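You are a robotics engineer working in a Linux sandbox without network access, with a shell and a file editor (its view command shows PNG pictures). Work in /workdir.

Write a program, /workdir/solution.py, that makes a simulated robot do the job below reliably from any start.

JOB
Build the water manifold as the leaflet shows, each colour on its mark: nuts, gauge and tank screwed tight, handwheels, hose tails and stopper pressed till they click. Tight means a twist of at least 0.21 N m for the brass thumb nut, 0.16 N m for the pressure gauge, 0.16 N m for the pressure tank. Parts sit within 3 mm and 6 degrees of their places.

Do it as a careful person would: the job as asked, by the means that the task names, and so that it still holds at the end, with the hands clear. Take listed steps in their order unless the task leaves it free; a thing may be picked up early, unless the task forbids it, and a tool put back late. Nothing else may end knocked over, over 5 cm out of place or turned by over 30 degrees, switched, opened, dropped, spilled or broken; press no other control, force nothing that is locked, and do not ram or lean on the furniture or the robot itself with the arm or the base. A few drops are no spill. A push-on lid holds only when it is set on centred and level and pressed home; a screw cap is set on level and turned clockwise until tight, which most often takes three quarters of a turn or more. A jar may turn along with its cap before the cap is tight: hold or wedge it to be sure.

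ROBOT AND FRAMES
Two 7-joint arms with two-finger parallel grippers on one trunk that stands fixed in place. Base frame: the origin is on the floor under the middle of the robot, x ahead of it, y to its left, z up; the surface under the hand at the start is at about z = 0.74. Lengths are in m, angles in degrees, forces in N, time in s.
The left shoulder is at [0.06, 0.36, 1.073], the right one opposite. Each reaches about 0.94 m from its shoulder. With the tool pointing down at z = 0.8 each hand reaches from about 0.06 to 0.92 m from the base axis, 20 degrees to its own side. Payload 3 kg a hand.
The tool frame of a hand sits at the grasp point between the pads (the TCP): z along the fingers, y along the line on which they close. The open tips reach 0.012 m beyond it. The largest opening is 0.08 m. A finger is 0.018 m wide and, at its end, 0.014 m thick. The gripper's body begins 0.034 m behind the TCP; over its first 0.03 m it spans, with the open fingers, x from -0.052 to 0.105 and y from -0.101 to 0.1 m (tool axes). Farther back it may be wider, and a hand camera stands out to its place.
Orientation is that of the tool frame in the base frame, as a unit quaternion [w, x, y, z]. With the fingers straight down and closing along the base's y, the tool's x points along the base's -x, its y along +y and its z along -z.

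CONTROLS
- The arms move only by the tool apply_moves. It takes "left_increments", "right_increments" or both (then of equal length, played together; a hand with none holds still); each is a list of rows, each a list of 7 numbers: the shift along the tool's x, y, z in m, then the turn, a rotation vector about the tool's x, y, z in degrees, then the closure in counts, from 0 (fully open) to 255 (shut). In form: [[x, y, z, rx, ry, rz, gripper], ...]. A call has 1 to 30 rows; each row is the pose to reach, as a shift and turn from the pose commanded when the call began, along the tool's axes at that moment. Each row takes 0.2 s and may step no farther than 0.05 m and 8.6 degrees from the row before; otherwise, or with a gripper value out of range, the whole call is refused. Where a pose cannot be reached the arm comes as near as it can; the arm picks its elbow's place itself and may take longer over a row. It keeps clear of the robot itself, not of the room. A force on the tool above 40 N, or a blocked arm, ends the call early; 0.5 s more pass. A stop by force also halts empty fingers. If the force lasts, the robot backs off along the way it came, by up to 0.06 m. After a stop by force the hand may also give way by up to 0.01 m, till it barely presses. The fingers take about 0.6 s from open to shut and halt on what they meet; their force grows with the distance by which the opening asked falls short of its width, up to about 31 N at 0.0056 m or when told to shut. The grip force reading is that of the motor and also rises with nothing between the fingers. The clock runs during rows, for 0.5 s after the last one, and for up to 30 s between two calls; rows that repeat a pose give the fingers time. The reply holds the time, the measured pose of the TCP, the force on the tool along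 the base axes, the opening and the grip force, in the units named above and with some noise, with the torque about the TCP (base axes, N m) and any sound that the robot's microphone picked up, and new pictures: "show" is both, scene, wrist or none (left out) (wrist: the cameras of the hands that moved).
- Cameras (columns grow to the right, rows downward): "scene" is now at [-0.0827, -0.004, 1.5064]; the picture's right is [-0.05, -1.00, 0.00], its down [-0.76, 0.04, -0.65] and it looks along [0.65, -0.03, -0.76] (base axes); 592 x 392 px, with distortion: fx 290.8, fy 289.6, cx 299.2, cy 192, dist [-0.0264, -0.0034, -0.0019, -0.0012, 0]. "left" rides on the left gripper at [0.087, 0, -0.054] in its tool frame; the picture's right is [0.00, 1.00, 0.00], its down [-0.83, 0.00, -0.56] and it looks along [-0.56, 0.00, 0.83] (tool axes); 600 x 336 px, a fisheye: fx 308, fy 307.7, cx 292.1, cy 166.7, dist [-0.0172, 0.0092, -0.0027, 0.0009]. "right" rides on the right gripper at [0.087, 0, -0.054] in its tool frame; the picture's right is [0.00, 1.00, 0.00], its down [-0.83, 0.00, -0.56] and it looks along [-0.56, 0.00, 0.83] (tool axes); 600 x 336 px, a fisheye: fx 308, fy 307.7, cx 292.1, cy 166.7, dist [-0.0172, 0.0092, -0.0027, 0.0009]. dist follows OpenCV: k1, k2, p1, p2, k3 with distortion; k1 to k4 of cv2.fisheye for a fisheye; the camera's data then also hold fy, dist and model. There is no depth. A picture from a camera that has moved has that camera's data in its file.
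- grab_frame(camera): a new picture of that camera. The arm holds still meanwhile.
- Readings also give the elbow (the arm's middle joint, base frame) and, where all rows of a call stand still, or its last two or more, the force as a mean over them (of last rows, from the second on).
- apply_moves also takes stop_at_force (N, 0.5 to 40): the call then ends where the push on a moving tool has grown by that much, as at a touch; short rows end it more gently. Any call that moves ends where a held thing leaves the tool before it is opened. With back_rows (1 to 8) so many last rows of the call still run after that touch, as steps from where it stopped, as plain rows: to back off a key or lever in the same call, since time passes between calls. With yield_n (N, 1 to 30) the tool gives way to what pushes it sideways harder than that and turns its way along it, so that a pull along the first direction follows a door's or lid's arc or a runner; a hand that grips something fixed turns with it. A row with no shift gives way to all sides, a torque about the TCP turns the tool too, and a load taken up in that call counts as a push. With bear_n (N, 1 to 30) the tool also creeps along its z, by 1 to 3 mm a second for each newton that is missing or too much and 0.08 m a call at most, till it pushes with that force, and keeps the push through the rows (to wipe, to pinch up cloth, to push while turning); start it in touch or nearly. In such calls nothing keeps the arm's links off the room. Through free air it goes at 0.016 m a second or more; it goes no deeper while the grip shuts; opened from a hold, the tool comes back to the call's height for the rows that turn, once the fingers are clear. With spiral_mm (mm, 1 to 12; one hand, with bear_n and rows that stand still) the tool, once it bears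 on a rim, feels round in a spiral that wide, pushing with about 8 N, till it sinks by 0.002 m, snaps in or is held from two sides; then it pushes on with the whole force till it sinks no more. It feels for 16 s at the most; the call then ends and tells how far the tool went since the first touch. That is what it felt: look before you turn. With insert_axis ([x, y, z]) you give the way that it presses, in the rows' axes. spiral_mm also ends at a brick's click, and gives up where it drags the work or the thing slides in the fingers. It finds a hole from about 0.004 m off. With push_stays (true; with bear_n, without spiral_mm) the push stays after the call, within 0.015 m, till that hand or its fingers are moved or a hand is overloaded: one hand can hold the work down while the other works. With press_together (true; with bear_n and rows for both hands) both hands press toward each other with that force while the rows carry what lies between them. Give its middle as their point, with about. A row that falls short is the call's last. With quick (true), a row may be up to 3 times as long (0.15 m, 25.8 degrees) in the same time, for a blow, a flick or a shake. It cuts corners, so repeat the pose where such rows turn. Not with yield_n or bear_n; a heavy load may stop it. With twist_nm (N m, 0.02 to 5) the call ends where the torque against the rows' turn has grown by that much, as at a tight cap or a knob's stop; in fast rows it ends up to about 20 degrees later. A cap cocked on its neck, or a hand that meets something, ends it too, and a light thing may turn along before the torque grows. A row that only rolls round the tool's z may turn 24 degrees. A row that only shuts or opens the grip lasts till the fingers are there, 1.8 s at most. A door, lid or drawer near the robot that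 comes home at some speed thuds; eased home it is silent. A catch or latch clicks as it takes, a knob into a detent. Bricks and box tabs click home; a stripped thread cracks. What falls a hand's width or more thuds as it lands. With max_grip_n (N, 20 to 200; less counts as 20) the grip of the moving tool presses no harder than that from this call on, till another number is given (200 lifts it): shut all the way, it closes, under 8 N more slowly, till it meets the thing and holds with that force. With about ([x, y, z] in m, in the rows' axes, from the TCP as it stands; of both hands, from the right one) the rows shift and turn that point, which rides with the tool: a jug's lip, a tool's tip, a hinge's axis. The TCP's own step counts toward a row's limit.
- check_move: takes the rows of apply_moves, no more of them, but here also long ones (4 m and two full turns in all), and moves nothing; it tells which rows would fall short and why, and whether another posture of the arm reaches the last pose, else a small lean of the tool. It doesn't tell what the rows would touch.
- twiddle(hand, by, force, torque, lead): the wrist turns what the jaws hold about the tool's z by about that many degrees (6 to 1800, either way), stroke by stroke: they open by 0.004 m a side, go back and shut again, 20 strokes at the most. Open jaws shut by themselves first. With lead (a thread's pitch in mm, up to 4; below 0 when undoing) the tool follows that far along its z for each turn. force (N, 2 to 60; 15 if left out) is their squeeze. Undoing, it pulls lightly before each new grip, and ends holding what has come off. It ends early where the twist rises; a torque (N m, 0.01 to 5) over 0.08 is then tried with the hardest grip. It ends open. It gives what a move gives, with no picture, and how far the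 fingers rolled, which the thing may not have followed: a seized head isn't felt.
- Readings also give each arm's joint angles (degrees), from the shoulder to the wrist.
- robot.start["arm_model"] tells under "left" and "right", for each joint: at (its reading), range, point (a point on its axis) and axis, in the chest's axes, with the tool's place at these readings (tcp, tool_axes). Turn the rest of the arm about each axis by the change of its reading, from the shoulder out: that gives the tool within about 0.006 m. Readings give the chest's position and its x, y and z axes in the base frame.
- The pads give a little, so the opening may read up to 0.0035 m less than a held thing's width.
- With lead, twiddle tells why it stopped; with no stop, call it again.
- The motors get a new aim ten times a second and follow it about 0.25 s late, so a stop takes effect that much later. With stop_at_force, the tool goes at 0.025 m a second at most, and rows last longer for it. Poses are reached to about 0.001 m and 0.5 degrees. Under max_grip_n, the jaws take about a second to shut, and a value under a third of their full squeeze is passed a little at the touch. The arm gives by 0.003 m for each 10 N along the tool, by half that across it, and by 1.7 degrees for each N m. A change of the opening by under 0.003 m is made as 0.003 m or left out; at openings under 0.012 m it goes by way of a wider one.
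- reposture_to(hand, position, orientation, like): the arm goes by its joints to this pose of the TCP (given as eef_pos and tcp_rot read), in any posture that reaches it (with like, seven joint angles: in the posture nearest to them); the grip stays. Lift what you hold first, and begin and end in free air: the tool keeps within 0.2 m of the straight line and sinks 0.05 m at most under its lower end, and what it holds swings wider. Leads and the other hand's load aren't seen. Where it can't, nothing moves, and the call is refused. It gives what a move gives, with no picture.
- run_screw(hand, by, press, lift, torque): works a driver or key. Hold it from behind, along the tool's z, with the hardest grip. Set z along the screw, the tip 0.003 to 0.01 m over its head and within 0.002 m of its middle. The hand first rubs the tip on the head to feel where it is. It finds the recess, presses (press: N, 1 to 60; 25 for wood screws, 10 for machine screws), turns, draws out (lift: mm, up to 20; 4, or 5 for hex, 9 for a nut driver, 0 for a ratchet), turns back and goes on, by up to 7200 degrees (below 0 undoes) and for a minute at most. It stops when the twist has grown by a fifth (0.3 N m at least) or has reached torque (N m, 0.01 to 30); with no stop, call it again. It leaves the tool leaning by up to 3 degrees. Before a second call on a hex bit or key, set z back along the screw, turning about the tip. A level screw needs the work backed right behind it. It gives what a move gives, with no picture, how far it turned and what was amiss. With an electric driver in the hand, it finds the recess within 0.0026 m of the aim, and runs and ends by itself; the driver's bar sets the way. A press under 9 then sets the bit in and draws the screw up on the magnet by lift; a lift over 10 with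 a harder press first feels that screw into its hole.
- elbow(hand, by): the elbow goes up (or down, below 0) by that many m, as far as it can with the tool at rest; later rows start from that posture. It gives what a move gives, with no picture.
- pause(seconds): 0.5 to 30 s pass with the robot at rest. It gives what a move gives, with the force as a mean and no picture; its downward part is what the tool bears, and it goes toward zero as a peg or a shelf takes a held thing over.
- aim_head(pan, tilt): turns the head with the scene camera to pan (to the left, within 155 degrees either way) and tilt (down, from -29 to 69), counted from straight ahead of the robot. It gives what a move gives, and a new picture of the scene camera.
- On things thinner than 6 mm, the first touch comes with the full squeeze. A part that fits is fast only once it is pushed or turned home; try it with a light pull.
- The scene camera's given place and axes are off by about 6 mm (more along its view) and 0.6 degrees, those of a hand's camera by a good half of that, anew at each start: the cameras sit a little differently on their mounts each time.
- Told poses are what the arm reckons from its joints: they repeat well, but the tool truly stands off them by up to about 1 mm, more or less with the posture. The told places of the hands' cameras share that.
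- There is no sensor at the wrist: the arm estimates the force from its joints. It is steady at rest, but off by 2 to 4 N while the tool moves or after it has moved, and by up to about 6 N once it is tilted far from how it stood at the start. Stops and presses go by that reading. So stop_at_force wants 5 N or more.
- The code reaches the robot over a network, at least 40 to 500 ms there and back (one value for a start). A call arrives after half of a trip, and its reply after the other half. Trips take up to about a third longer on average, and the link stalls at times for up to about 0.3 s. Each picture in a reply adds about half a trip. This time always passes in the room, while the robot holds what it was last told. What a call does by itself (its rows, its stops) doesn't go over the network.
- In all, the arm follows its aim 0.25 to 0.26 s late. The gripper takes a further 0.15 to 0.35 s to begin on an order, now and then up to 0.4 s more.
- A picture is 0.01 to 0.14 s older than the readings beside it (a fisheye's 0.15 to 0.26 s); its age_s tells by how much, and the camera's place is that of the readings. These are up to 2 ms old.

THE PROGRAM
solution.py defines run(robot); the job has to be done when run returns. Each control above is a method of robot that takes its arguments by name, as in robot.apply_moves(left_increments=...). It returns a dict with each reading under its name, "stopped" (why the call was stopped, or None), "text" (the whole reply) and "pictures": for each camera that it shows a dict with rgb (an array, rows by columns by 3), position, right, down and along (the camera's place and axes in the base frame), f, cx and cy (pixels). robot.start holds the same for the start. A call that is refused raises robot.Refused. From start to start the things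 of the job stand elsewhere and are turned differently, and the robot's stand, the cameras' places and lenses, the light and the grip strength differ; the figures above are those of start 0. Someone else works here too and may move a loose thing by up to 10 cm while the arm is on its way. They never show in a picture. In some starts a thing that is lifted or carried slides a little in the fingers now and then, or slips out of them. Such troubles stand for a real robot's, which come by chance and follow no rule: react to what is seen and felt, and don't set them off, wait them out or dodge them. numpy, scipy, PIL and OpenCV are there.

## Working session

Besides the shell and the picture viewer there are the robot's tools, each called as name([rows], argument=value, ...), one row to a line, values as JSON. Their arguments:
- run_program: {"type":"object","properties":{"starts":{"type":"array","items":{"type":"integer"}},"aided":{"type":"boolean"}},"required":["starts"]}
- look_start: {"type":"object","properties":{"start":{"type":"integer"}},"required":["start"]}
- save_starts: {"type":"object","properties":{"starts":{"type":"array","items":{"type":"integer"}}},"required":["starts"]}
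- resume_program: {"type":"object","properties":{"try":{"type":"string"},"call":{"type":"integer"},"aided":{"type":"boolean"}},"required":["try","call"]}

Start 0 reads:
time_s: 0.0
left_eef_pos: [0.5077, 0.3157, 1.0881]
left_tcp_rot: [0.0, 0.0, 1.0, 0.0]
left_wrist_force: [0.0, 0.0, 0.0]
left_wrist_torque: [0.0, 0.0, 0.0]
left_finger_gap: 0.0799
left_gripper_force: 0.0
left_joint angles: [2.2, -17.6, 3.2, 135.1, 1.1, 62.5, 4.7]
left_elbow: [0.043, 0.3561, 1.3991]
right_eef_pos: [0.5393, -0.1522, 1.048]
right_tcp_rot: [0.0, 0.0, 1.0, -0.001]
right_wrist_force: [0.0, 0.0, 0.0]
right_wrist_torque: [0.0, 0.0, 0.0]
right_finger_gap: 0.0799
right_gripper_force: 0.0
right_joint angles: [18.1, -2.9, 5.3, 125.5, 0.2, 57.4, 23.3]
right_elbow: [0.121, -0.3319, 1.3931]
chest position: [0.0002, 0.0001, 1.0731]
chest axes: [[1.0, 0.0004, 0.0], [-0.0004, 1.0, 0.0], [0.0, 0.0, 1.0]]
head pan, tilt: [-2.8, 49.5]
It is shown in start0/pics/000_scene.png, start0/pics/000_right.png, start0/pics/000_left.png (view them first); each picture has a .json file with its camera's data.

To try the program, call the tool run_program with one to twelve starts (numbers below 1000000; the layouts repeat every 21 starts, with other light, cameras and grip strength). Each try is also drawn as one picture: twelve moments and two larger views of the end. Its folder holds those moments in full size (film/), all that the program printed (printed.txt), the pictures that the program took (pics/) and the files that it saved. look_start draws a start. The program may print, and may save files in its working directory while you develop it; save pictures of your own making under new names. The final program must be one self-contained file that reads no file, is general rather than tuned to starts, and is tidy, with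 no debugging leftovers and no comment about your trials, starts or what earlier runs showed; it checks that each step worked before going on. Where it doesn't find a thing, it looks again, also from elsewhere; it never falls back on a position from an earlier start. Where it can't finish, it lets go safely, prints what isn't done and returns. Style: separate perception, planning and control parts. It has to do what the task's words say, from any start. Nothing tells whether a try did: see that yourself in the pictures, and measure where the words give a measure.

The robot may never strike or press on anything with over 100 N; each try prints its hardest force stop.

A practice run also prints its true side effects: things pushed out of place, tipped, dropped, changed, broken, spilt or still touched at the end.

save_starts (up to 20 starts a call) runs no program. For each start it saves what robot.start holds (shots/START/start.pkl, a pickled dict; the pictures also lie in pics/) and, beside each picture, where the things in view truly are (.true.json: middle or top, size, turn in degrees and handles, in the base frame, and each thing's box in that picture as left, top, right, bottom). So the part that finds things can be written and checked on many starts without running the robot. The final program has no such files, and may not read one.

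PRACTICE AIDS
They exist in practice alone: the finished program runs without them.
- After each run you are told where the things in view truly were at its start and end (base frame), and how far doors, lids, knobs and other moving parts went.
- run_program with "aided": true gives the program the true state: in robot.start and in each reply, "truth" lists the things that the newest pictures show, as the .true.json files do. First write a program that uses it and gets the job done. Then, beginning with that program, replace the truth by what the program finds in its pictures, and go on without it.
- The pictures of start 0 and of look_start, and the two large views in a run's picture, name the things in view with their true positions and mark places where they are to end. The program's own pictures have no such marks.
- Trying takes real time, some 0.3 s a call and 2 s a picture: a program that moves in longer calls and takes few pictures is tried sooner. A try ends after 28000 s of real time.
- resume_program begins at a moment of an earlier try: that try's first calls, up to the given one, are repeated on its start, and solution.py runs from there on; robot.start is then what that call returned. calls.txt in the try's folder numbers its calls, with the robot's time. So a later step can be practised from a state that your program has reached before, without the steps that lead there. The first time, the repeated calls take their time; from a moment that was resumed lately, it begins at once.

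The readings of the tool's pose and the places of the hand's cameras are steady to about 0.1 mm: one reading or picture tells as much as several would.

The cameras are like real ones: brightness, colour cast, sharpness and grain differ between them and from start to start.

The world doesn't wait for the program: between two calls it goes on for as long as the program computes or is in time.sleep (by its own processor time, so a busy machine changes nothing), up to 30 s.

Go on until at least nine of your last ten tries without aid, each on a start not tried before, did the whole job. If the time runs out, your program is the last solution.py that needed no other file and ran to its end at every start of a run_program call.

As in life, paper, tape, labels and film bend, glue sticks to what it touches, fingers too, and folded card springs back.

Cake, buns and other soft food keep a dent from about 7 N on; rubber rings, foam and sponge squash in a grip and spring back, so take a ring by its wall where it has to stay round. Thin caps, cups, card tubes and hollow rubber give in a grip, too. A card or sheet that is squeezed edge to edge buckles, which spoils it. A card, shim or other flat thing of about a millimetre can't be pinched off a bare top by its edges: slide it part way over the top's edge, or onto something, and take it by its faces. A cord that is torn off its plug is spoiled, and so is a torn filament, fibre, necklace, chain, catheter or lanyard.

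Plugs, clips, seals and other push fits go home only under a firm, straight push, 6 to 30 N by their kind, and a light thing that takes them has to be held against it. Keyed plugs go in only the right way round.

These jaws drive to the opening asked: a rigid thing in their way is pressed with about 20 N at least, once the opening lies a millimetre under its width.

```bash
cd /workdir; ls -laR . | head -50; cat start0/pics/*.json; nproc; free -g; python3 -c "import numpy, scipy, cv2, PIL; print(numpy.__version__, scipy.__version__, cv2.__version__, PIL.__version__)"; python3 --version; pip list 2>/dev/null
```

```text
.:
total 16
drwxr-xr-x  4 agent agent 4096 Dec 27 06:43 .
drwxr-xr-x 22 root  root  4096 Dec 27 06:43 ..
drwxr-xr-x  2 agent agent 4096 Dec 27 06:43 pics
drwxr-xr-x  3 agent agent 4096 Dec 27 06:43 start0

./pics:
total 8
drwxr-xr-x 2 agent agent 4096 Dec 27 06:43 .
drwxr-xr-x 4 agent agent 4096 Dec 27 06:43 ..

./start0:
total 12
drwxr-xr-x 3 agent agent 4096 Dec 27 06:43 .
drwxr-xr-x 4 agent agent 4096 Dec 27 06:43 ..
drwxr-xr-x 2 agent agent 4096 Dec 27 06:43 pics

./start0/pics:
total 984
drwxr-xr-x 2 agent agent   4096 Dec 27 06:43 .
drwxr-xr-x 3 agent agent   4096 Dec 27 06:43 ..
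-rw-r--r-- 1 agent agent    274 Jan  1  1970 000_left.json
-rw-r--r-- 1 agent agent 313885 Jan  1  1970 000_left.png
-rw-r--r-- 1 agent agent    274 Jan  1  1970 000_right.json
-rw-r--r-- 1 agent agent 326095 Jan  1  1970 000_right.png
-rw-r--r-- 1 agent agent    278 Jan  1  1970 000_scene.json
-rw-r--r-- 1 agent agent 343198 Jan  1  1970 000_scene.png
{"position": [0.4196, 0.3158, 1.1416], "right": [-0.0002, 1.0, -0.0006], "down": [0.8267, 0.0005, 0.5627], "along": [0.5627, -0.0005, -0.8267], "f": 308.0, "cx": 292.1, "cy": 166.7, "fy": 307.7, "dist": [-0.0172, 0.0092, -0.0027, 0.0009], "model": "fisheye", "age_s": 0.215}{"position": [0.4524, -0.1525, 1.1006], "right": [-0.001, 1.0, -0.0027], "down": [0.8266, 0.0024, 0.5628], "along": [0.5628, -0.0017, -0.8266], "f": 308.0, "cx": 292.1, "cy": 166.7, "fy": 307.7, "dist": [-0.0172, 0.0092, -0.0027, 0.0009], "model": "fisheye", "age_s": 0.259}{"position": [-0.0827, -0.004, 1.5064], "right": [-0.0483, -0.9988, 0.0], "down": [-0.759, 0.0367, -0.65], "along": [0.6493, -0.0314, -0.7599], "f": 290.8, "cx": 299.2, "cy": 192.0, "fy": 289.6, "dist": [-0.0264, -0.0034, -0.0019, -0.0012, 0], "model": "radial", "age_s": 0.027}2
               total        used        free      shared  buff/cache   available
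Mem:               3           0           3           0           0           3
Swap:              0           0           0
2.3.5 1.16.1 4.12.0 12.3.0
Python 3.13.15
```

View /workdir/start0/pics/000_scene.png

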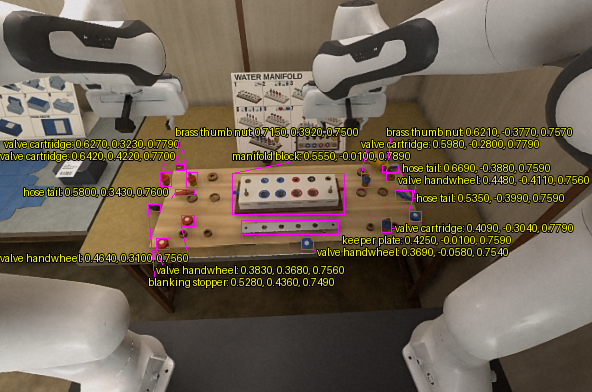

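View /workdir/start0/pics/000_right.png

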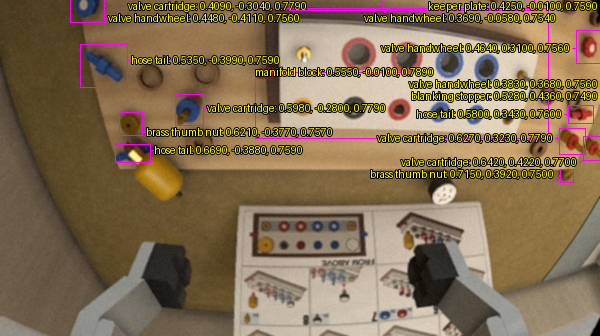

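View /workdir/start0/pics/000_left.png

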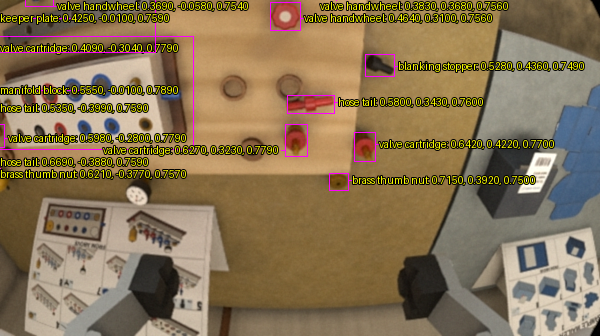

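save_starts(starts=[0,1,2,3,4,5,6,7,8,9,10,11,12,13,14,15,16,17,18,19])

```text
shots/0: start.pkl, pics/000_scene.true.json, pics/000_right.true.json, pics/000_left.true.json
shots/1: start.pkl, pics/000_scene.true.json, pics/000_right.true.json, pics/000_left.true.json
shots/2: start.pkl, pics/000_scene.true.json, pics/000_right.true.json, pics/000_left.true.json
shots/3: start.pkl, pics/000_scene.true.json, pics/000_right.true.json, pics/000_left.true.json
shots/4: start.pkl, pics/000_scene.true.json, pics/000_right.true.json, pics/000_left.true.json
shots/5: start.pkl, pics/000_scene.true.json, pics/000_right.true.json, pics/000_left.true.json
shots/6: start.pkl, pics/000_scene.true.json, pics/000_right.true.json, pics/000_left.true.json
shots/7: start.pkl, pics/000_scene.true.json, pics/000_right.true.json, pics/000_left.true.json
shots/8: start.pkl, pics/000_scene.true.json, pics/000_right.true.json, pics/000_left.true.json
shots/9: start.pkl, pics/000_scene.true.json, pics/000_right.true.json, pics/000_left.true.json
shots/10: start.pkl, pics/000_scene.true.json, pics/000_right.true.json, pics/000_left.true.json
shots/11: start.pkl, pics/000_scene.true.json, pics/000_right.true.json, pics/000_left.true.json
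shots/12: start.pkl, pics/000_scene.true.json, pics/000_right.true.json, pics/000_left.true.json
shots/13: start.pkl, pics/000_scene.true.json, pics/000_right.true.json, pics/000_left.true.json
shots/14: start.pkl, pics/000_scene.true.json, pics/000_right.true.json, pics/000_left.true.json
shots/15: start.pkl, pics/000_scene.true.json, pics/000_right.true.json, pics/000_left.true.json
shots/16: start.pkl, pics/000_scene.true.json, pics/000_right.true.json, pics/000_left.true.json
shots/17: start.pkl, pics/000_scene.true.json, pics/000_right.true.json, pics/000_left.true.json
shots/18: start.pkl, pics/000_scene.true.json, pics/000_right.true.json, pics/000_left.true.json
shots/19: start.pkl, pics/000_scene.true.json, pics/000_right.true.json, pics/000_left.true.json
```

look_start(start=1)

```text
time_s: 0.0
left_eef_pos: [0.5533, 0.3917, 1.0505]
left_tcp_rot: [0.0, 0.0, 1.0, 0.0]
left_wrist_force: [0.0, 0.0, 0.0]
left_wrist_torque: [0.0, 0.0, 0.0]
left_finger_gap: 0.08
left_gripper_force: 0.1
left_joint angles: [-3.1, -7.7, -0.6, 130.7, -0.1, 57.0, -3.6]
left_elbow: [0.099, 0.3629, 1.397]
right_eef_pos: [0.4076, -0.0483, 1.0899]
right_tcp_rot: [0.0, 0.0, 1.0, 0.0]
right_wrist_force: [0.0, 0.0, 0.0]
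right_wrist_torque: [0.0, 0.0, 0.0]
right_finger_gap: 0.08
right_gripper_force: 0.1
right_joint angles: [32.4, -14.8, 8.9, 131.9, 2.6, 62.8, 39.8]
right_elbow: [0.0509, -0.3502, 1.399]
chest position: [0.0001, 0.0001, 1.0729]
chest axes: [[1.0, 0.0, 0.0], [0.0, 1.0, 0.0], [0.0, 0.0, 1.0]]
head pan, tilt: [2.2, 51.4]
pictures: runs/002_start1/pics/000_scene.png, runs/002_start1/pics/000_right.png, runs/002_start1/pics/000_left.png
```

```bash
cd /workdir; ls -R shots/0; cat shots/0/pics/000_scene.true.json; echo; python3 -c "
import pickle
s=pickle.load(open('shots/0/start.pkl','rb'))
for k,v in s.items():
    if k=='pictures':
        for c,p in v.items(): print(c,{a:(b if a!='rgb' else b.shape) for a,b in p.items()})
    else: print(k,':',v)
"
```

```text
shots/0:
pics
start.pkl

shots/0/pics:
000_left.json
000_left.png
000_left.true.json
000_right.json
000_right.png
000_right.true.json
000_scene.json
000_scene.png
000_scene.true.json
{"time_s": 0.0, "things": [{"name": "manifold block", "centre": [0.555, -0.01, 0.789], "size": [0.368, 0.14, 0.08], "yaw": -90.0, "tilt": 0, "foot_top_z": [0.749, 0.829], "box": [232, 173, 344, 214]}, {"name": "valve cartridge", "centre": [0.598, -0.28, 0.779], "size": [0.03, 0.03, 0.061], "yaw": 15.0, "tilt": 0, "foot_top_z": [0.749, 0.81], "box": [361, 173, 371, 187]}, {"name": "valve cartridge", "centre": [0.409, -0.304, 0.779], "size": [0.03, 0.03, 0.061], "yaw": -122.0, "tilt": 0, "foot_top_z": [0.749, 0.81], "box": [381, 217, 391, 232]}, {"name": "valve cartridge", "centre": [0.642, 0.422, 0.77], "size": [0.03, 0.03, 0.061], "yaw": 54.0, "tilt": 0, "foot_top_z": [0.74, 0.801], "box": [160, 172, 171, 186]}, {"name": "valve cartridge", "centre": [0.627, 0.323, 0.779], "size": [0.03, 0.03, 0.061], "yaw": -98.0, "tilt": 0, "foot_top_z":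 [0.749, 0.81], "box": [186, 172, 197, 187]}, {"name": "keeper plate", "centre": [0.425, -0.01, 0.759], "size": [0.298, 0.032, 0.005], "yaw": -90.0, "tilt": 0, "foot_top_z": [0.757, 0.762], "box": [241, 220, 338, 234]}, {"name": "valve handwheel", "centre": [0.369, -0.058, 0.754], "size": [0.034, 0.034, 0.015], "yaw": -102.0, "tilt": 39, "foot_top_z": [0.735, 0.773], "box": [301, 237, 313, 249]}, {"name": "hose tail", "centre": [0.669, -0.388, 0.759], "size": [0.021, 0.021, 0.062], "yaw": 22.0, "tilt": 89, "foot_top_z": [0.746, 0.773], "box": [382, 165, 398, 172]}, {"name": "valve handwheel", "centre": [0.448, -0.411, 0.756], "size": [0.034, 0.034, 0.015], "yaw": 99.0, "tilt": 0, "foot_top_z": [0.749, 0.764], "box": [409, 211, 421, 221]}, {"name": "hose tail", "centre": [0.535, -0.399, 0.759], "size": [0.021, 0.021, 0.062], "yaw": -41.0, "tilt": 90, "foot_top_z": [0.747, 0.772], "box": [395, 190, 412, 201]}, {"name": "valve handwheel", "centre": [0.464, 0.31, 0.756], "size": [0.034, 0.034, 0.015], "yaw": 65.0, "tilt": 0, "foot_top_z": [0.749, 0.764], "box": [181, 215, 194, 226]}, {"name": "hose tail", "centre": [0.58, 0.343, 0.76], "size": [0.021, 0.021, 0.062], "yaw": -170.0, "tilt": 90, "foot_top_z": [0.746, 0.773], "box": [175, 189, 194, 195]}, {"name": "valve handwheel", "centre": [0.383, 0.368, 0.756], "size": [0.034, 0.034, 0.015], "yaw": -165.0, "tilt": 0, "foot_top_z": [0.749, 0.764], "box": [156, 238, 169, 249]}, {"name": "blanking stopper", "centre": [0.528, 0.436, 0.749], "size": [0.021, 0.021, 0.038], "yaw": -6.0, "tilt": 79, "foot_top_z": [0.731, 0.767], "box": [148, 204, 160, 211]}, {"name": "brass thumb nut", "centre": [0.715, 0.392, 0.75], "size": [0.029, 0.029, 0.016], "yaw": 178.0, "tilt": 14, "foot_top_z": [0.738, 0.761], "box": [175, 164, 184, 170]},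 {"name": "brass thumb nut", "centre": [0.621, -0.377, 0.757], "size": [0.029, 0.029, 0.016], "yaw": -169.0, "tilt": 0, "foot_top_z": [0.749, 0.765], "box": [386, 173, 395, 181]}]}
stopped : None
text : time_s: 0.0
left_eef_pos: [0.5077, 0.3157, 1.0881]
left_tcp_rot: [0.0, 0.0, 1.0, 0.0]
left_wrist_force: [0.0, 0.0, 0.0]
left_wrist_torque: [0.0, 0.0, 0.0]
left_finger_gap: 0.0799
left_gripper_force: 0.0
left_joint angles: [2.2, -17.6, 3.2, 135.1, 1.1, 62.5, 4.7]
left_elbow: [0.043, 0.3561, 1.3991]
right_eef_pos: [0.5393, -0.1522, 1.048]
right_tcp_rot: [0.0, 0.0, 1.0, -0.001]
right_wrist_force: [0.0, 0.0, 0.0]
right_wrist_torque: [0.0, 0.0, 0.0]
right_finger_gap: 0.0799
right_gripper_force: 0.0
right_joint angles: [18.1, -2.9, 5.3, 125.5, 0.2, 57.4, 23.3]
right_elbow: [0.121, -0.3319, 1.3931]
chest position: [0.0002, 0.0001, 1.0731]
chest axes: [[1.0, 0.0004, 0.0], [-0.0004, 1.0, 0.0], [0.0, 0.0, 1.0]]
head pan, tilt: [-2.8, 49.5]
time_s : 0.0
left_eef_pos : [0.5077, 0.3157, 1.0881]
left_tcp_rot : [0.0, 0.0, 1.0, 0.0]
left_wrist_force : [0.0, 0.0, 0.0]
left_wrist_torque : [0.0, 0.0, 0.0]
left_finger_gap : 0.0799
left_gripper_force : 0.0
left_joint angles : [2.2, -17.6, 3.2, 135.1, 1.1, 62.5, 4.7]
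left_elbow : [0.043, 0.3561, 1.3991]
right_eef_pos : [0.5393, -0.1522, 1.048]
right_tcp_rot : [0.0, 0.0, 1.0, -0.001]
right_wrist_force : [0.0, 0.0, 0.0]
right_wrist_torque : [0.0, 0.0, 0.0]
right_finger_gap : 0.0799
right_gripper_force : 0.0
right_joint angles : [18.1, -2.9, 5.3, 125.5, 0.2, 57.4, 23.3]
right_elbow : [0.121, -0.3319, 1.3931]
chest position : [0.0002, 0.0001, 1.0731]
chest axes : [[1.0, 0.0004, 0.0], [-0.0004, 1.0, 0.0], [0.0, 0.0, 1.0]]
head pan, tilt : [-2.8, 49.5]
scene {'position': array([-0.0827, -0.004 ,  1.5064]), 'right': array([-0.0483, -0.9988,  0.    ]), 'down': array([-0.759 ,  0.0367, -0.65  ]), 'along': array([ 0.6493, -0.0314, -0.7599]), 'f': 290.8, 'cx': 299.2, 'cy': 192.0, 'fy': 289.6, 'dist': array([-0.0264, -0.0034, -0.0019, -0.0012,  0.    ]), 'model': 'radial', 'age_s': 0.027, 'rgb': (392, 592, 3)}
right {'position': array([ 0.4524, -0.1525,  1.1006]), 'right': array([-0.001 ,  1.    , -0.0027]), 'down': array([0.8266, 0.0024, 0.5628]), 'along': array([ 0.5628, -0.0017, -0.8266]), 'f': 308.0, 'cx': 292.1, 'cy': 166.7, 'fy': 307.7, 'dist': array([-0.0172,  0.0092, -0.0027,  0.0009]), 'model': 'fisheye', 'age_s': 0.259, 'rgb': (336, 600, 3)}
left {'position': array([0.4196, 0.3158, 1.1416]), 'right': array([-2.e-04,  1.e+00, -6.e-04]), 'down': array([8.267e-01, 5.000e-04, 5.627e-01]), 'along': array([ 5.627e-01, -5.000e-04, -8.267e-01]), 'f': 308.0, 'cx': 292.1, 'cy': 166.7, 'fy': 307.7, 'dist': array([-0.0172,  0.0092, -0.0027,  0.0009]), 'model': 'fisheye', 'age_s': 0.215, 'rgb': (336, 600, 3)}
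arm_model : {'left': {'at': [2.18, -17.61, 3.25, 135.07, 1.13, 62.52, 4.72], 'range': [[-164.0, 164.0], [-99.0, 99.0], [-164.0, 164.0], [6.0, 174.0], [-164.0, 164.0], [-33.0, 179.0], [-209.0, 119.0]], 'point': [[0.06, 0.36, 0.0], [0.06, 0.36, 0.0], [-0.0355, 0.3636, 0.3012], [0.0427, 0.356, 0.3261], [0.42, 0.3229, 0.2221], [0.42, 0.3229, 0.2221], [0.5077, 0.3156, 0.1151]], 'axis': [[0.0, 0.0, -1.0], [0.038, 0.9993, 0.0], [0.3024, -0.0115, -0.9531], [0.0919, 0.9956, 0.0171], [-0.8841, 0.0737, 0.4615], [0.0829, 0.9966, -0.0004], [0.0001, 0.0003, 1.0]], 'slides': [False, False, False, False, False, False, False], 'tcp': [0.5077, 0.3156, 0.0151], 'tool_axes': [[-1.0, 0.0005, 0.0001], [0.0005, 1.0, -0.0003], [-0.0001, -0.0003, -1.0]]}, 'right': {'at': [18.07, -2.87, 5.34, 125.5, 0.17, 57.41, 23.31], 'range': [[-164.0, 164.0], [-99.0, 99.0], [-164.0, 164.0], [6.0, 174.0], [-164.0, 164.0], [-33.0, 179.0], [-209.0, 119.0]], 'point': [[0.06, -0.36, 0.0], [0.06, -0.36, 0.0], [0.045, -0.3649, 0.3156], [0.1206, -0.3322, 0.3197], [0.4584, -0.1866, 0.182], [0.4584, -0.1866, 0.182], [0.5392, -0.152, 0.0749]], 'axis': [[0.0, 0.0, 1.0], [-0.3102, 0.9507, 0.0], [-0.0476, -0.0155, 0.9987], [-0.3973, 0.9177, -0.0047], [0.7737, 0.3322, -0.5395], [-0.3958, 0.9183, -0.0022], [0.0, -0.0024, -1.0]], 'slides': [False, False, False, False, False, False, False], 'tcp': [0.5392, -0.1523, -0.0251], 'tool_axes': [[-1.0, -0.0001, 0.0], [-0.0001, 1.0, -0.0024], [0.0, -0.0024, -1.0]]}}
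```

View /workdir/runs/002_start1/pics/000_scene.png

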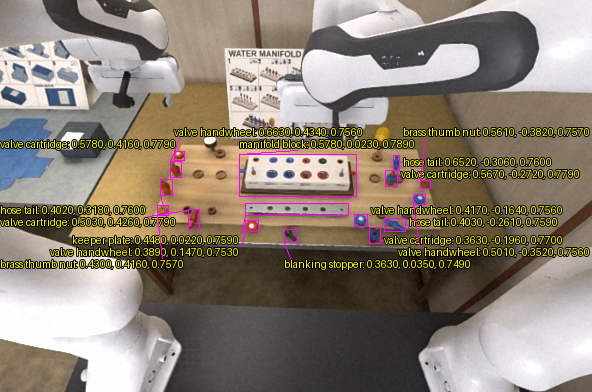

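```bash
cd /workdir; mkdir -p v; cat > sheet.py <<'E'
import sys,cv2,numpy as np
def sheet(paths,out,cols=2,scale=1.0,crop=None):
    ims=[]
    for p in paths:
        im=cv2.imread(p) if isinstance(p,str) else p
        if crop: im=im[crop[1]:crop[3],crop[0]:crop[2]]
        im=cv2.resize(im,None,fx=scale,fy=scale,interpolation=cv2.INTER_CUBIC)
        ims.append(im)
    h=max(i.shape[0] for i in ims); w=max(i.shape[1] for i in ims)
    rows=(len(ims)+cols-1)//cols
    S=np.zeros((rows*h,cols*w,3),np.uint8)
    for k,i in enumerate(ims):
        S[k//cols*h:k//cols*h+i.shape[0],k%cols*w:k%cols*w+i.shape[1]]=i
    cv2.imwrite(out,S)
if __name__=='__main__':
    out=sys.argv[1]; cols=int(sys.argv[2]); sc=float(sys.argv[3])
    crop=None; a=sys.argv[4:]
    if a[0].count(',')==3: crop=list(map(int,a[0].split(','))); a=a[1:]
    sheet(a,out,cols,sc,crop)
E
python3 sheet.py v/a.png 3 1.7 120,60,470,280 $(for i in 0 1 2 3 4 5 6 7 8; do echo shots/$i/pics/000_scene.png; done)
python3 - <<'E'
import json
for s in range(20):
    seen={}
    for c in ['scene','left','right']:
        for t in json.load(open(f'/workdir/shots/{s}/pics/000_{c}.true.json'))['things']:
            seen[(t['name'],tuple(t['centre']))]=t
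    print('--',s, len(seen))
    print('  '+'; '.join(f"{t['name'].split()[-1][:5]} {t['centre'][0]:.2f},{t['centre'][1]:.2f},{t['centre'][2]:.3f} t{t['tilt']}"+(f" y{t['yaw']} {t['size']}" if 'block' in t['name'] else '') for k,t in sorted(seen.items())))
E
```

```text
-- 0 16
  stopp 0.53,0.44,0.749 t79; nut 0.62,-0.38,0.757 t0; nut 0.71,0.39,0.750 t14; tail 0.54,-0.40,0.759 t90; tail 0.58,0.34,0.760 t90; tail 0.67,-0.39,0.759 t89; plate 0.42,-0.01,0.759 t0; block 0.56,-0.01,0.789 t0 y-90.0 [0.368, 0.14, 0.08]; cartr 0.41,-0.30,0.779 t0; cartr 0.60,-0.28,0.779 t0; cartr 0.63,0.32,0.779 t0; cartr 0.64,0.42,0.770 t0; handw 0.37,-0.06,0.754 t39; handw 0.38,0.37,0.756 t0; handw 0.45,-0.41,0.756 t0; handw 0.46,0.31,0.756 t0
-- 1 16
  stopp 0.36,0.04,0.749 t79; nut 0.43,0.42,0.757 t0; nut 0.56,-0.38,0.757 t0; tail 0.40,0.32,0.760 t90; tail 0.40,-0.26,0.759 t90; tail 0.65,-0.31,0.760 t90; plate 0.45,0.02,0.759 t0; block 0.58,0.02,0.789 t0 y-90.0 [0.368, 0.14, 0.08]; cartr 0.36,-0.20,0.770 t0; cartr 0.50,0.43,0.779 t0; cartr 0.57,-0.27,0.779 t0; cartr 0.58,0.42,0.779 t0; handw 0.39,0.15,0.753 t33; handw 0.42,-0.16,0.756 t0; handw 0.50,-0.35,0.756 t0; handw 0.66,0.43,0.756 t0
-- 2 16
  stopp 0.36,0.14,0.749 t79; nut 0.67,-0.40,0.757 t0; nut 0.70,0.34,0.757 t0; tail 0.41,-0.27,0.759 t90; tail 0.50,0.28,0.760 t90; tail 0.52,-0.41,0.759 t90; plate 0.42,0.01,0.759 t0; block 0.55,-0.03,0.789 t0 y92.0 [0.368, 0.14, 0.08]; cartr 0.40,-0.20,0.779 t0; cartr 0.43,0.42,0.779 t0; cartr 0.55,0.39,0.779 t0; cartr 0.58,-0.28,0.779 t0; handw 0.37,-0.38,0.756 t0; handw 0.39,0.31,0.756 t0; handw 0.49,-0.29,0.756 t0; handw 0.66,0.42,0.754 t37
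-- 3 16
  stopp 0.31,0.32,0.758 t79; nut 0.53,-0.35,0.757 t0; nut 0.60,0.45,0.757 t0; tail 0.32,-0.15,0.759 t90; tail 0.40,-0.40,0.751 t79; tail 0.45,0.45,0.759 t90; plate 0.33,0.04,0.759 t0; block 0.46,0.04,0.789 t0 y-90.0 [0.368, 0.14, 0.08]; cartr 0.32,0.43,0.779 t0; cartr 0.45,-0.43,0.756 t81; cartr 0.48,-0.24,0.779 t0; cartr 0.49,0.35,0.779 t0; handw 0.26,0.27,0.751 t18; handw 0.32,0.25,0.756 t0; handw 0.38,-0.31,0.756 t0; handw 0.42,-0.20,0.756 t0
-- 4 16
  stopp 0.57,0.29,0.758 t79; nut 0.60,-0.49,0.757 t0; nut 0.62,0.18,0.757 t0; tail 0.41,0.03,0.750 t90; tail 0.50,-0.31,0.759 t90; tail 0.69,-0.43,0.759 t90; plate 0.47,-0.11,0.759 t0; block 0.60,-0.11,0.789 t0 y-90.0 [0.368, 0.14, 0.08]; cartr 0.52,0.28,0.779 t0; cartr 0.63,0.11,0.779 t0; cartr 0.75,-0.42,0.779 t0; cartr 0.79,-0.50,0.755 t81; handw 0.42,-0.41,0.753 t35; handw 0.45,0.28,0.756 t0; handw 0.47,0.09,0.756 t0; handw 0.50,-0.45,0.756 t0
-- 5 16
  stopp 0.54,0.29,0.758 t82; nut 0.42,-0.35,0.757 t0; nut 0.55,0.36,0.757 t0; tail 0.31,-0.39,0.751 t98; tail 0.32,0.09,0.751 t79; tail 0.35,-0.33,0.759 t90; plate 0.39,0.01,0.759 t0; block 0.52,0.01,0.789 t0 y-90.0 [0.368, 0.14, 0.08]; cartr 0.32,-0.17,0.770 t0; cartr 0.38,0.21,0.779 t0; cartr 0.64,-0.36,0.779 t0; cartr 0.65,0.42,0.779 t0; handw 0.31,-0.26,0.748 t0; handw 0.40,0.40,0.756 t0; handw 0.46,-0.42,0.753 t34; handw 0.54,0.42,0.756 t0
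-- 6 16
  stopp 0.65,0.23,0.758 t79; nut 0.73,0.21,0.757 t0; nut 0.73,-0.54,0.752 t47; tail 0.44,-0.29,0.760 t90; tail 0.58,-0.50,0.759 t90; tail 0.61,0.14,0.780 t0; plate 0.47,-0.11,0.759 t0; block 0.62,-0.09,0.789 t0 y83.0 [0.368, 0.14, 0.08]; cartr 0.41,-0.51,0.770 t0; cartr 0.44,0.25,0.779 t0; cartr 0.61,0.36,0.756 t81; cartr 0.73,-0.47,0.779 t0; handw 0.47,-0.47,0.756 t0; handw 0.51,-0.32,0.756 t0; handw 0.52,0.19,0.756 t0; handw 0.53,0.27,0.756 t0
-- 7 16
  stopp 0.68,0.34,0.758 t79; nut 0.58,0.37,0.750 t13; nut 0.70,-0.49,0.750 t14; tail 0.40,0.11,0.750 t90; tail 0.43,-0.43,0.759 t90; tail 0.47,-0.41,0.759 t90; plate 0.47,-0.06,0.759 t0; block 0.60,-0.06,0.789 t0 y-90.0 [0.368, 0.14, 0.08]; cartr 0.43,0.35,0.779 t0; cartr 0.51,-0.52,0.756 t81; cartr 0.59,0.24,0.779 t0; cartr 0.77,-0.41,0.770 t0; handw 0.42,0.06,0.753 t36; handw 0.42,-0.34,0.754 t37; handw 0.51,0.20,0.756 t0; handw 0.66,-0.44,0.756 t0
-- 8 16
  stopp 0.30,0.35,0.758 t79; nut 0.43,0.38,0.757 t0; nut 0.53,-0.40,0.757 t0; tail 0.34,0.25,0.759 t90; tail 0.38,-0.43,0.759 t90; tail 0.46,-0.45,0.750 t90; plate 0.33,-0.01,0.759 t0; block 0.46,-0.01,0.789 t0 y-90.0 [0.368, 0.14, 0.08]; cartr 0.30,-0.32,0.779 t0; cartr 0.36,-0.37,0.779 t0; cartr 0.56,0.37,0.779 t0; cartr 0.60,0.32,0.779 t0; handw 0.35,0.42,0.753 t31; handw 0.40,-0.23,0.756 t0; handw 0.42,0.30,0.756 t0; handw 0.61,-0.43,0.753 t32
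-- 9 16
  stopp 0.71,0.29,0.749 t79; nut 0.54,0.27,0.748 t0; nut 0.57,-0.59,0.757 t0; tail 0.47,-0.36,0.759 t90; tail 0.57,0.06,0.759 t90; tail 0.64,-0.57,0.759 t90; plate 0.48,-0.18,0.759 t0; block 0.61,-0.18,0.789 t0 y-89.0 [0.368, 0.14, 0.08]; cartr 0.49,0.14,0.779 t0; cartr 0.50,-0.59,0.779 t0; cartr 0.59,-0.50,0.779 t0; cartr 0.64,0.10,0.779 t0; handw 0.45,-0.50,0.756 t0; handw 0.74,0.17,0.756 t0; handw 0.75,-0.53,0.756 t0; handw 0.77,0.23,0.753 t35
-- 10 16
  stopp 0.49,0.20,0.758 t79; nut 0.39,0.13,0.757 t0; nut 0.71,-0.48,0.750 t13; tail 0.36,-0.34,0.750 t90; tail 0.41,0.32,0.760 t90; tail 0.58,-0.34,0.759 t90; plate 0.42,-0.06,0.759 t0; block 0.56,-0.06,0.789 t0 y-90.0 [0.368, 0.14, 0.08]; cartr 0.41,-0.47,0.779 t0; cartr 0.52,0.39,0.756 t81; cartr 0.58,0.32,0.779 t0; cartr 0.64,-0.52,0.755 t81; handw 0.36,-0.01,0.748 t0; handw 0.36,-0.13,0.750 t15; handw 0.40,-0.26,0.756 t0; handw 0.64,0.33,0.756 t0
-- 11 16
  stopp 0.62,0.29,0.758 t79; nut 0.34,0.24,0.757 t0; nut 0.36,-0.50,0.757 t0; tail 0.40,-0.39,0.759 t90; tail 0.52,0.33,0.752 t79; tail 0.54,-0.50,0.759 t90; plate 0.38,-0.11,0.759 t0; block 0.51,-0.11,0.789 t0 y-90.0 [0.368, 0.14, 0.08]; cartr 0.38,0.31,0.779 t0; cartr 0.44,0.13,0.779 t0; cartr 0.48,-0.50,0.779 t0; cartr 0.58,-0.51,0.779 t0; handw 0.31,-0.33,0.750 t14; handw 0.42,-0.46,0.756 t0; handw 0.44,0.30,0.756 t0; handw 0.57,0.22,0.756 t0
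-- 12 16
  stopp 0.47,0.25,0.758 t79; nut 0.46,-0.24,0.757 t0; nut 0.52,0.36,0.757 t0; tail 0.36,-0.40,0.759 t90; tail 0.41,0.25,0.759 t90; tail 0.42,-0.42,0.759 t90; plate 0.38,-0.01,0.759 t0; block 0.51,-0.01,0.789 t0 y-90.0 [0.368, 0.14, 0.08]; cartr 0.47,0.37,0.779 t0; cartr 0.52,-0.41,0.779 t0; cartr 0.55,-0.31,0.779 t0; cartr 0.59,0.31,0.779 t0; handw 0.31,0.09,0.752 t27; handw 0.32,-0.29,0.752 t30; handw 0.43,0.42,0.752 t26; handw 0.44,-0.32,0.756 t0
-- 13 16
  stopp 0.71,0.20,0.754 t57; nut 0.61,-0.56,0.757 t0; nut 0.62,0.16,0.757 t0; tail 0.38,-0.55,0.759 t90; tail 0.49,0.24,0.760 t90; tail 0.52,-0.49,0.759 t90; plate 0.42,-0.16,0.759 t0; block 0.60,-0.15,0.789 t0 y80.0 [0.368, 0.14, 0.08]; cartr 0.40,0.11,0.779 t0; cartr 0.46,-0.57,0.779 t0; cartr 0.55,-0.44,0.779 t0; cartr 0.69,0.28,0.770 t0; handw 0.36,-0.00,0.751 t22; handw 0.40,-0.36,0.756 t0; handw 0.41,0.24,0.756 t0; handw 0.56,-0.54,0.756 t0
-- 14 16
  stopp 0.54,0.45,0.749 t79; nut 0.55,0.39,0.757 t0; nut 0.56,-0.33,0.757 t0; tail 0.31,0.19,0.760 t90; tail 0.32,-0.21,0.759 t90; tail 0.48,-0.41,0.760 t90; plate 0.33,-0.01,0.759 t0; block 0.46,-0.01,0.789 t0 y-90.0 [0.368, 0.14, 0.08]; cartr 0.28,-0.42,0.779 t0; cartr 0.40,-0.45,0.770 t0; cartr 0.49,0.37,0.779 t0; cartr 0.66,0.38,0.755 t81; handw 0.33,0.27,0.756 t0; handw 0.36,0.39,0.756 t0; handw 0.41,-0.36,0.756 t0; handw 0.62,-0.41,0.752 t27
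-- 15 16
  stopp 0.61,0.25,0.758 t79; nut 0.31,-0.37,0.748 t0; nut 0.46,0.09,0.757 t0; tail 0.37,0.25,0.760 t90; tail 0.47,-0.54,0.759 t90; tail 0.79,-0.50,0.751 t90; plate 0.38,-0.16,0.759 t0; block 0.51,-0.15,0.789 t0 y-89.0 [0.368, 0.14, 0.08]; cartr 0.39,-0.34,0.779 t0; cartr 0.41,0.11,0.779 t0; cartr 0.41,0.24,0.779 t0; cartr 0.54,-0.47,0.779 t0; handw 0.32,-0.08,0.753 t36; handw 0.35,-0.54,0.756 t0; handw 0.53,0.25,0.756 t0; handw 0.54,-0.53,0.756 t0
-- 16 16
  stopp 0.28,0.36,0.758 t79; nut 0.31,-0.41,0.757 t0; nut 0.48,0.35,0.757 t0; tail 0.27,0.17,0.760 t90; tail 0.46,-0.39,0.759 t90; tail 0.48,-0.29,0.759 t90; plate 0.31,-0.02,0.759 t0; block 0.44,-0.02,0.789 t0 y-90.0 [0.368, 0.14, 0.08]; cartr 0.29,-0.22,0.779 t0; cartr 0.55,0.37,0.779 t0; cartr 0.58,-0.49,0.756 t81; cartr 0.65,0.32,0.755 t81; handw 0.33,0.18,0.756 t0; handw 0.34,0.28,0.756 t0; handw 0.46,-0.24,0.756 t0; handw 0.50,-0.45,0.753 t36
-- 17 16
  stopp 0.38,0.14,0.755 t108; nut 0.54,0.28,0.757 t0; nut 0.68,-0.39,0.757 t0; tail 0.38,-0.31,0.759 t91; tail 0.48,-0.45,0.751 t100; tail 0.49,0.37,0.759 t90; plate 0.42,-0.01,0.759 t0; block 0.54,-0.02,0.789 t0 y93.0 [0.368, 0.14, 0.08]; cartr 0.43,0.39,0.779 t0; cartr 0.43,-0.29,0.779 t0; cartr 0.51,0.46,0.755 t81; cartr 0.56,-0.44,0.770 t0; handw 0.36,-0.10,0.751 t21; handw 0.45,0.26,0.756 t0; handw 0.45,-0.38,0.756 t0; handw 0.60,0.37,0.756 t0
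-- 18 16
  stopp 0.57,0.30,0.758 t79; nut 0.35,-0.36,0.757 t0; nut 0.38,0.20,0.757 t0; tail 0.30,0.26,0.760 t90; tail 0.38,-0.38,0.760 t90; tail 0.41,-0.54,0.752 t102; plate 0.33,-0.11,0.759 t0; block 0.46,-0.11,0.789 t0 y-90.0 [0.368, 0.14, 0.08]; cartr 0.28,-0.44,0.779 t0; cartr 0.33,0.11,0.779 t0; cartr 0.40,0.13,0.779 t0; cartr 0.49,-0.38,0.779 t0; handw 0.27,-0.18,0.753 t36; handw 0.30,-0.51,0.756 t0; handw 0.44,0.28,0.756 t0; handw 0.61,0.22,0.754 t37
-- 19 16
  stopp 0.50,0.20,0.758 t79; nut 0.33,0.31,0.757 t0; nut 0.62,-0.47,0.757 t0; tail 0.33,-0.14,0.759 t90; tail 0.37,0.20,0.759 t90; tail 0.57,-0.47,0.759 t90; plate 0.37,-0.09,0.759 t0; block 0.50,-0.09,0.789 t0 y-90.0 [0.368, 0.14, 0.08]; cartr 0.41,0.14,0.779 t0; cartr 0.48,0.31,0.779 t0; cartr 0.52,-0.50,0.779 t0; cartr 0.53,-0.31,0.779 t0; handw 0.31,0.09,0.753 t35; handw 0.33,-0.27,0.756 t0; handw 0.44,0.24,0.756 t0; handw 0.47,-0.30,0.756 t0
```

View /workdir/v/a.png

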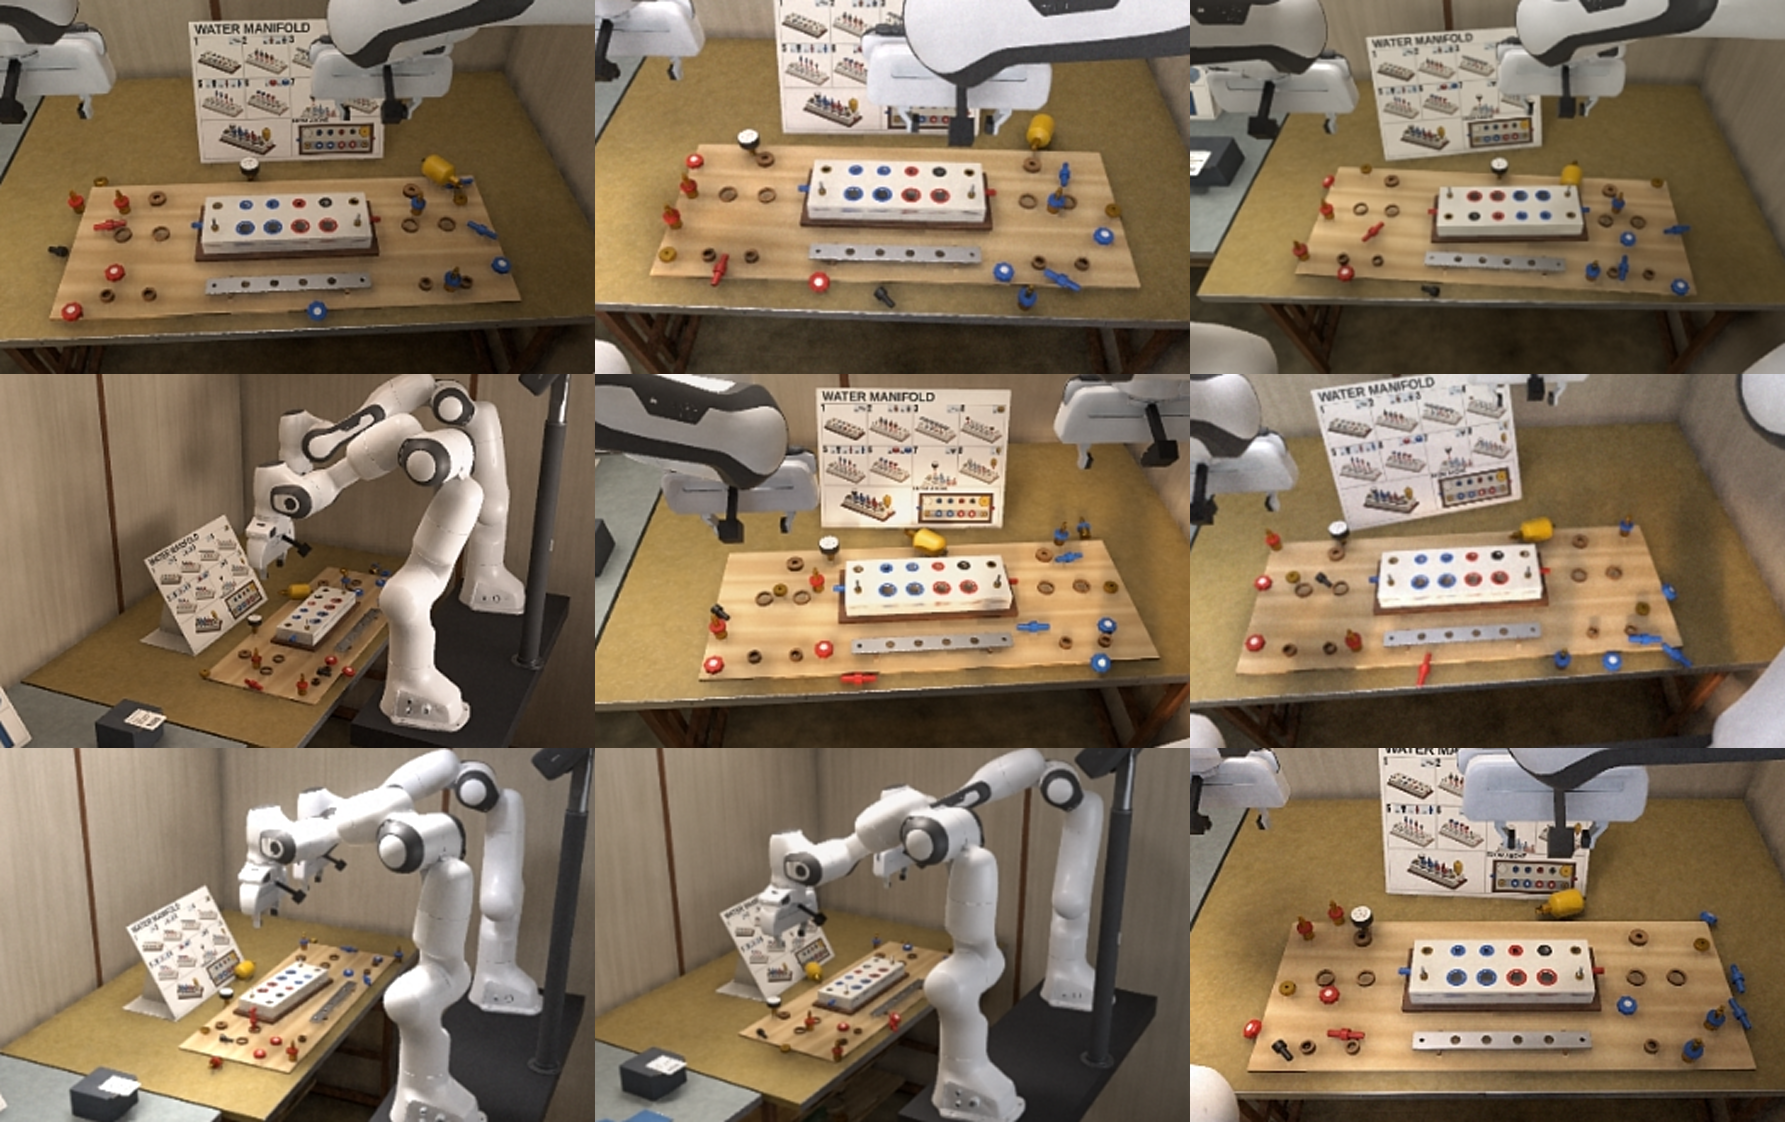

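```bash
cd /workdir; python3 sheet.py v/a.png 3 1.0 $(for i in 9 10 11 12 13 14 15 16 17 18 19 3; do echo shots/$i/pics/000_scene.png; done)
python3 - <<'E'
import pickle,json,numpy as np
for s in range(20):
    S=pickle.load(open(f'/workdir/shots/{s}/start.pkl','rb'))
    p=S['pictures']['scene'];l=S['pictures']['left'];r=S['pictures']['right']
    print(s,p['position'],p['along'],p['rgb'].shape,p['f'],S.get('head pan, tilt'),'|',l['rgb'].shape,l['f'],l['model'],r['f'],S['left_eef_pos'],S['right_eef_pos'],S['chest position'], np.round(l['position']-np.array(S['left_eef_pos']),3),l['along'].round(2))
names=set()
for s in range(20):
    for c in ['scene','left','right']:
        for t in json.load(open(f'/workdir/shots/{s}/pics/000_{c}.true.json'))['things']: names.add((t['name'],tuple(t['size'])))
print(names)
E
```

```text
0 [-0.0827 -0.004   1.5064] [ 0.6493 -0.0314 -0.7599] (392, 592, 3) 290.8 [-2.8, 49.5] | (336, 600, 3) 308.0 fisheye 308.0 [0.5077, 0.3157, 1.0881] [0.5393, -0.1522, 1.048] [0.0002, 0.0001, 1.0731] [-0.088  0.     0.053] [ 0.56 -0.   -0.83]
1 [-0.0848  0.003   1.5036] [ 0.6229  0.0234 -0.782 ] (392, 592, 3) 307.4 [2.2, 51.4] | (336, 600, 3) 308.0 fisheye 308.0 [0.5533, 0.3917, 1.0505] [0.4076, -0.0483, 1.0899] [0.0001, 0.0001, 1.0729] [-0.085  0.001  0.054] [ 0.56 -0.   -0.83]
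2 [-0.0838  0.0017  1.5047] [ 0.6341  0.0136 -0.7731] (392, 592, 3) 252.7 [1.2, 50.6] | (336, 600, 3) 308.0 fisheye 308.0 [0.4492, 0.3117, 1.0926] [0.5341, -0.0981, 1.071] [-0.0, 0.0002, 1.0728] [-0.085  0.001  0.054] [ 0.56 -0.   -0.83]
3 [-0.5125  2.2246  1.9401] [ 0.3845 -0.8238 -0.4165] (392, 592, 3) 525.5 None | (336, 600, 3) 308.0 fisheye 308.0 [0.4646, 0.3093, 1.0319] [0.6374, -0.1825, 1.0408] [0.0001, -0.0001, 1.0729] [-0.089  0.001  0.053] [ 0.56 -0.   -0.83]
4 [-0.0813 -0.0047  1.5087] [ 0.6696 -0.0387 -0.7417] (392, 592, 3) 294.3 [-3.3, 47.9] | (336, 600, 3) 308.0 fisheye 308.0 [0.4967, 0.1635, 1.0346] [0.5251, -0.3614, 1.1111] [0.0001, 0.0001, 1.073] [-0.088 -0.001  0.053] [ 0.56 -0.   -0.83]
5 [-0.0868 -0.0057  1.5012] [ 0.597  -0.0437 -0.801 ] (392, 592, 3) 267.4 [-4.2, 53.2] | (336, 600, 3) 308.0 fisheye 308.0 [0.47, 0.331, 1.0321] [0.6535, -0.1219, 1.0774] [-0.0, -0.0001, 1.073] [-0.085 -0.002  0.054] [ 0.56 -0.   -0.83]
6 [-0.4255  2.1058  1.8899] [ 0.3851 -0.8316 -0.4001] (392, 592, 3) 525.5 None | (336, 600, 3) 308.0 fisheye 308.0 [0.5448, 0.1881, 1.1133] [0.6143, -0.2598, 1.0632] [-0.0001, 0.0001, 1.073] [-0.088 -0.001  0.054] [ 0.56 -0.   -0.83]
7 [-0.7441  2.069   1.8722] [ 0.4621 -0.8021 -0.3783] (392, 592, 3) 525.5 None | (336, 600, 3) 308.0 fisheye 308.0 [0.5825, 0.3207, 1.0554] [0.5508, -0.1669, 1.0889] [-0.0001, 0.0001, 1.0728] [-0.085  0.     0.054] [ 0.56 -0.   -0.83]
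8 [-8.6800e-02 -3.0000e-04  1.5009e+00] [ 0.5958 -0.0021 -0.8031] (392, 592, 3) 292.9 [-0.2, 53.4] | (336, 600, 3) 308.0 fisheye 308.0 [0.5608, 0.404, 1.0242] [0.4056, -0.0634, 1.113] [-0.0001, 0.0001, 1.0729] [-0.088 -0.001  0.054] [ 0.56  0.   -0.83]
9 [-0.0828 -0.0196  1.5098] [ 0.6611 -0.1598 -0.733 ] (392, 592, 3) 315.8 [-13.6, 47.1] | (336, 600, 3) 308.0 fisheye 308.0 [0.6384, 0.1503, 1.105] [0.5668, -0.2927, 1.0949] [-0.0001, 0.0001, 1.073] [-0.086 -0.002  0.053] [ 0.56  0.   -0.83]
10 [-0.583   2.1498  1.8495] [ 0.43   -0.8184 -0.3811] (392, 592, 3) 525.5 None | (336, 600, 3) 308.0 fisheye 308.0 [0.4352, 0.3325, 1.0655] [0.5301, -0.1645, 1.0784] [0.0, -0.0001, 1.0729] [-0.088  0.     0.053] [ 0.56  0.   -0.83]
11 [-0.9602  2.1675  1.509 ] [ 0.5106 -0.8295 -0.2262] (392, 592, 3) 525.5 None | (336, 600, 3) 308.0 fisheye 308.0 [0.5632, 0.1998, 1.0101] [0.4728, -0.2287, 1.0317] [0.0001, 0.0002, 1.0731] [-0.088  0.001  0.053] [ 0.56 -0.   -0.83]
12 [-0.0858 -0.0056  1.5025] [ 0.6101 -0.0436 -0.7911] (392, 592, 3) 285.3 [-4.1, 52.3] | (336, 600, 3) 308.0 fisheye 308.0 [0.474, 0.2479, 1.0953] [0.4809, -0.0652, 1.0074] [0.0001, -0.0, 1.073] [-0.086 -0.002  0.054] [ 0.56  0.   -0.83]
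13 [-0.0866 -0.021   1.5048] [ 0.6123 -0.1663 -0.773 ] (392, 592, 3) 314.9 [-15.2, 50.6] | (336, 600, 3) 308.0 fisheye 308.0 [0.653, 0.2316, 1.0271] [0.6214, -0.2889, 1.0096] [0.0001, 0.0001, 1.073] [-0.088 -0.001  0.054] [ 0.56  0.   -0.83]
14 [-8.6700e-02  5.0000e-04  1.5011e+00] [ 0.5974  0.0042 -0.8019] (392, 592, 3) 304.8 [0.4, 53.3] | (336, 600, 3) 308.0 fisheye 308.0 [0.5438, 0.3373, 1.1001] [0.5702, -0.161, 1.1028] [-0.0, -0.0001, 1.0728] [-0.089  0.     0.054] [ 0.56  0.   -0.83]
15 [-0.0882 -0.0116  1.5003] [ 0.5827 -0.0884 -0.8078] (392, 592, 3) 292.7 [-8.6, 53.9] | (336, 600, 3) 308.0 fisheye 308.0 [0.5059, 0.1834, 1.0206] [0.4826, -0.2956, 1.0942] [0.0001, -0.0, 1.0731] [-0.087 -0.002  0.053] [ 0.56 -0.   -0.83]
16 [-0.0873  0.0026  1.5003] [ 0.5893  0.0203 -0.8077] (392, 592, 3) 282.1 [2.0, 53.9] | (336, 600, 3) 308.0 fisheye 308.0 [0.4924, 0.3027, 1.0423] [0.664, -0.1055, 1.0808] [-0.0001, -0.0002, 1.073] [-0.085 -0.002  0.052] [ 0.56  0.   -0.83]
17 [-0.683   2.2246  1.7717] [ 0.4218 -0.8395 -0.3424] (392, 592, 3) 525.5 None | (336, 600, 3) 308.0 fisheye 308.0 [0.503, 0.4417, 1.0431] [0.626, -0.1322, 1.0792] [-0.0002, 0.0001, 1.0729] [-0.088  0.002  0.053] [ 0.56 -0.   -0.83]
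18 [-0.0886 -0.0118  1.4998] [ 0.5777 -0.0894 -0.8113] (392, 592, 3) 296.9 [-8.8, 54.2] | (336, 600, 3) 308.0 fisheye 308.0 [0.5588, 0.2082, 1.0346] [0.6105, -0.3243, 1.1101] [0.0, -0.0001, 1.0732] [-0.088 -0.     0.054] [ 0.56 -0.   -0.83]
19 [-0.087  -0.0061  1.501 ] [ 0.5949 -0.0465 -0.8025] (392, 592, 3) 286.5 [-4.5, 53.4] | (336, 600, 3) 308.0 fisheye 308.0 [0.5239, 0.2365, 1.0843] [0.5312, -0.2523, 1.1079] [-0.0001, 0.0001, 1.0731] [-0.086 -0.002  0.053] [ 0.56  0.   -0.83]
{('manifold block', (0.368, 0.14, 0.08)), ('valve cartridge', (0.03, 0.03, 0.061)), ('keeper plate', (0.298, 0.032, 0.005)), ('brass thumb nut', (0.029, 0.029, 0.016)), ('valve handwheel', (0.034, 0.034, 0.015)), ('hose tail', (0.021, 0.021, 0.062)), ('blanking stopper', (0.021, 0.021, 0.038))}
```

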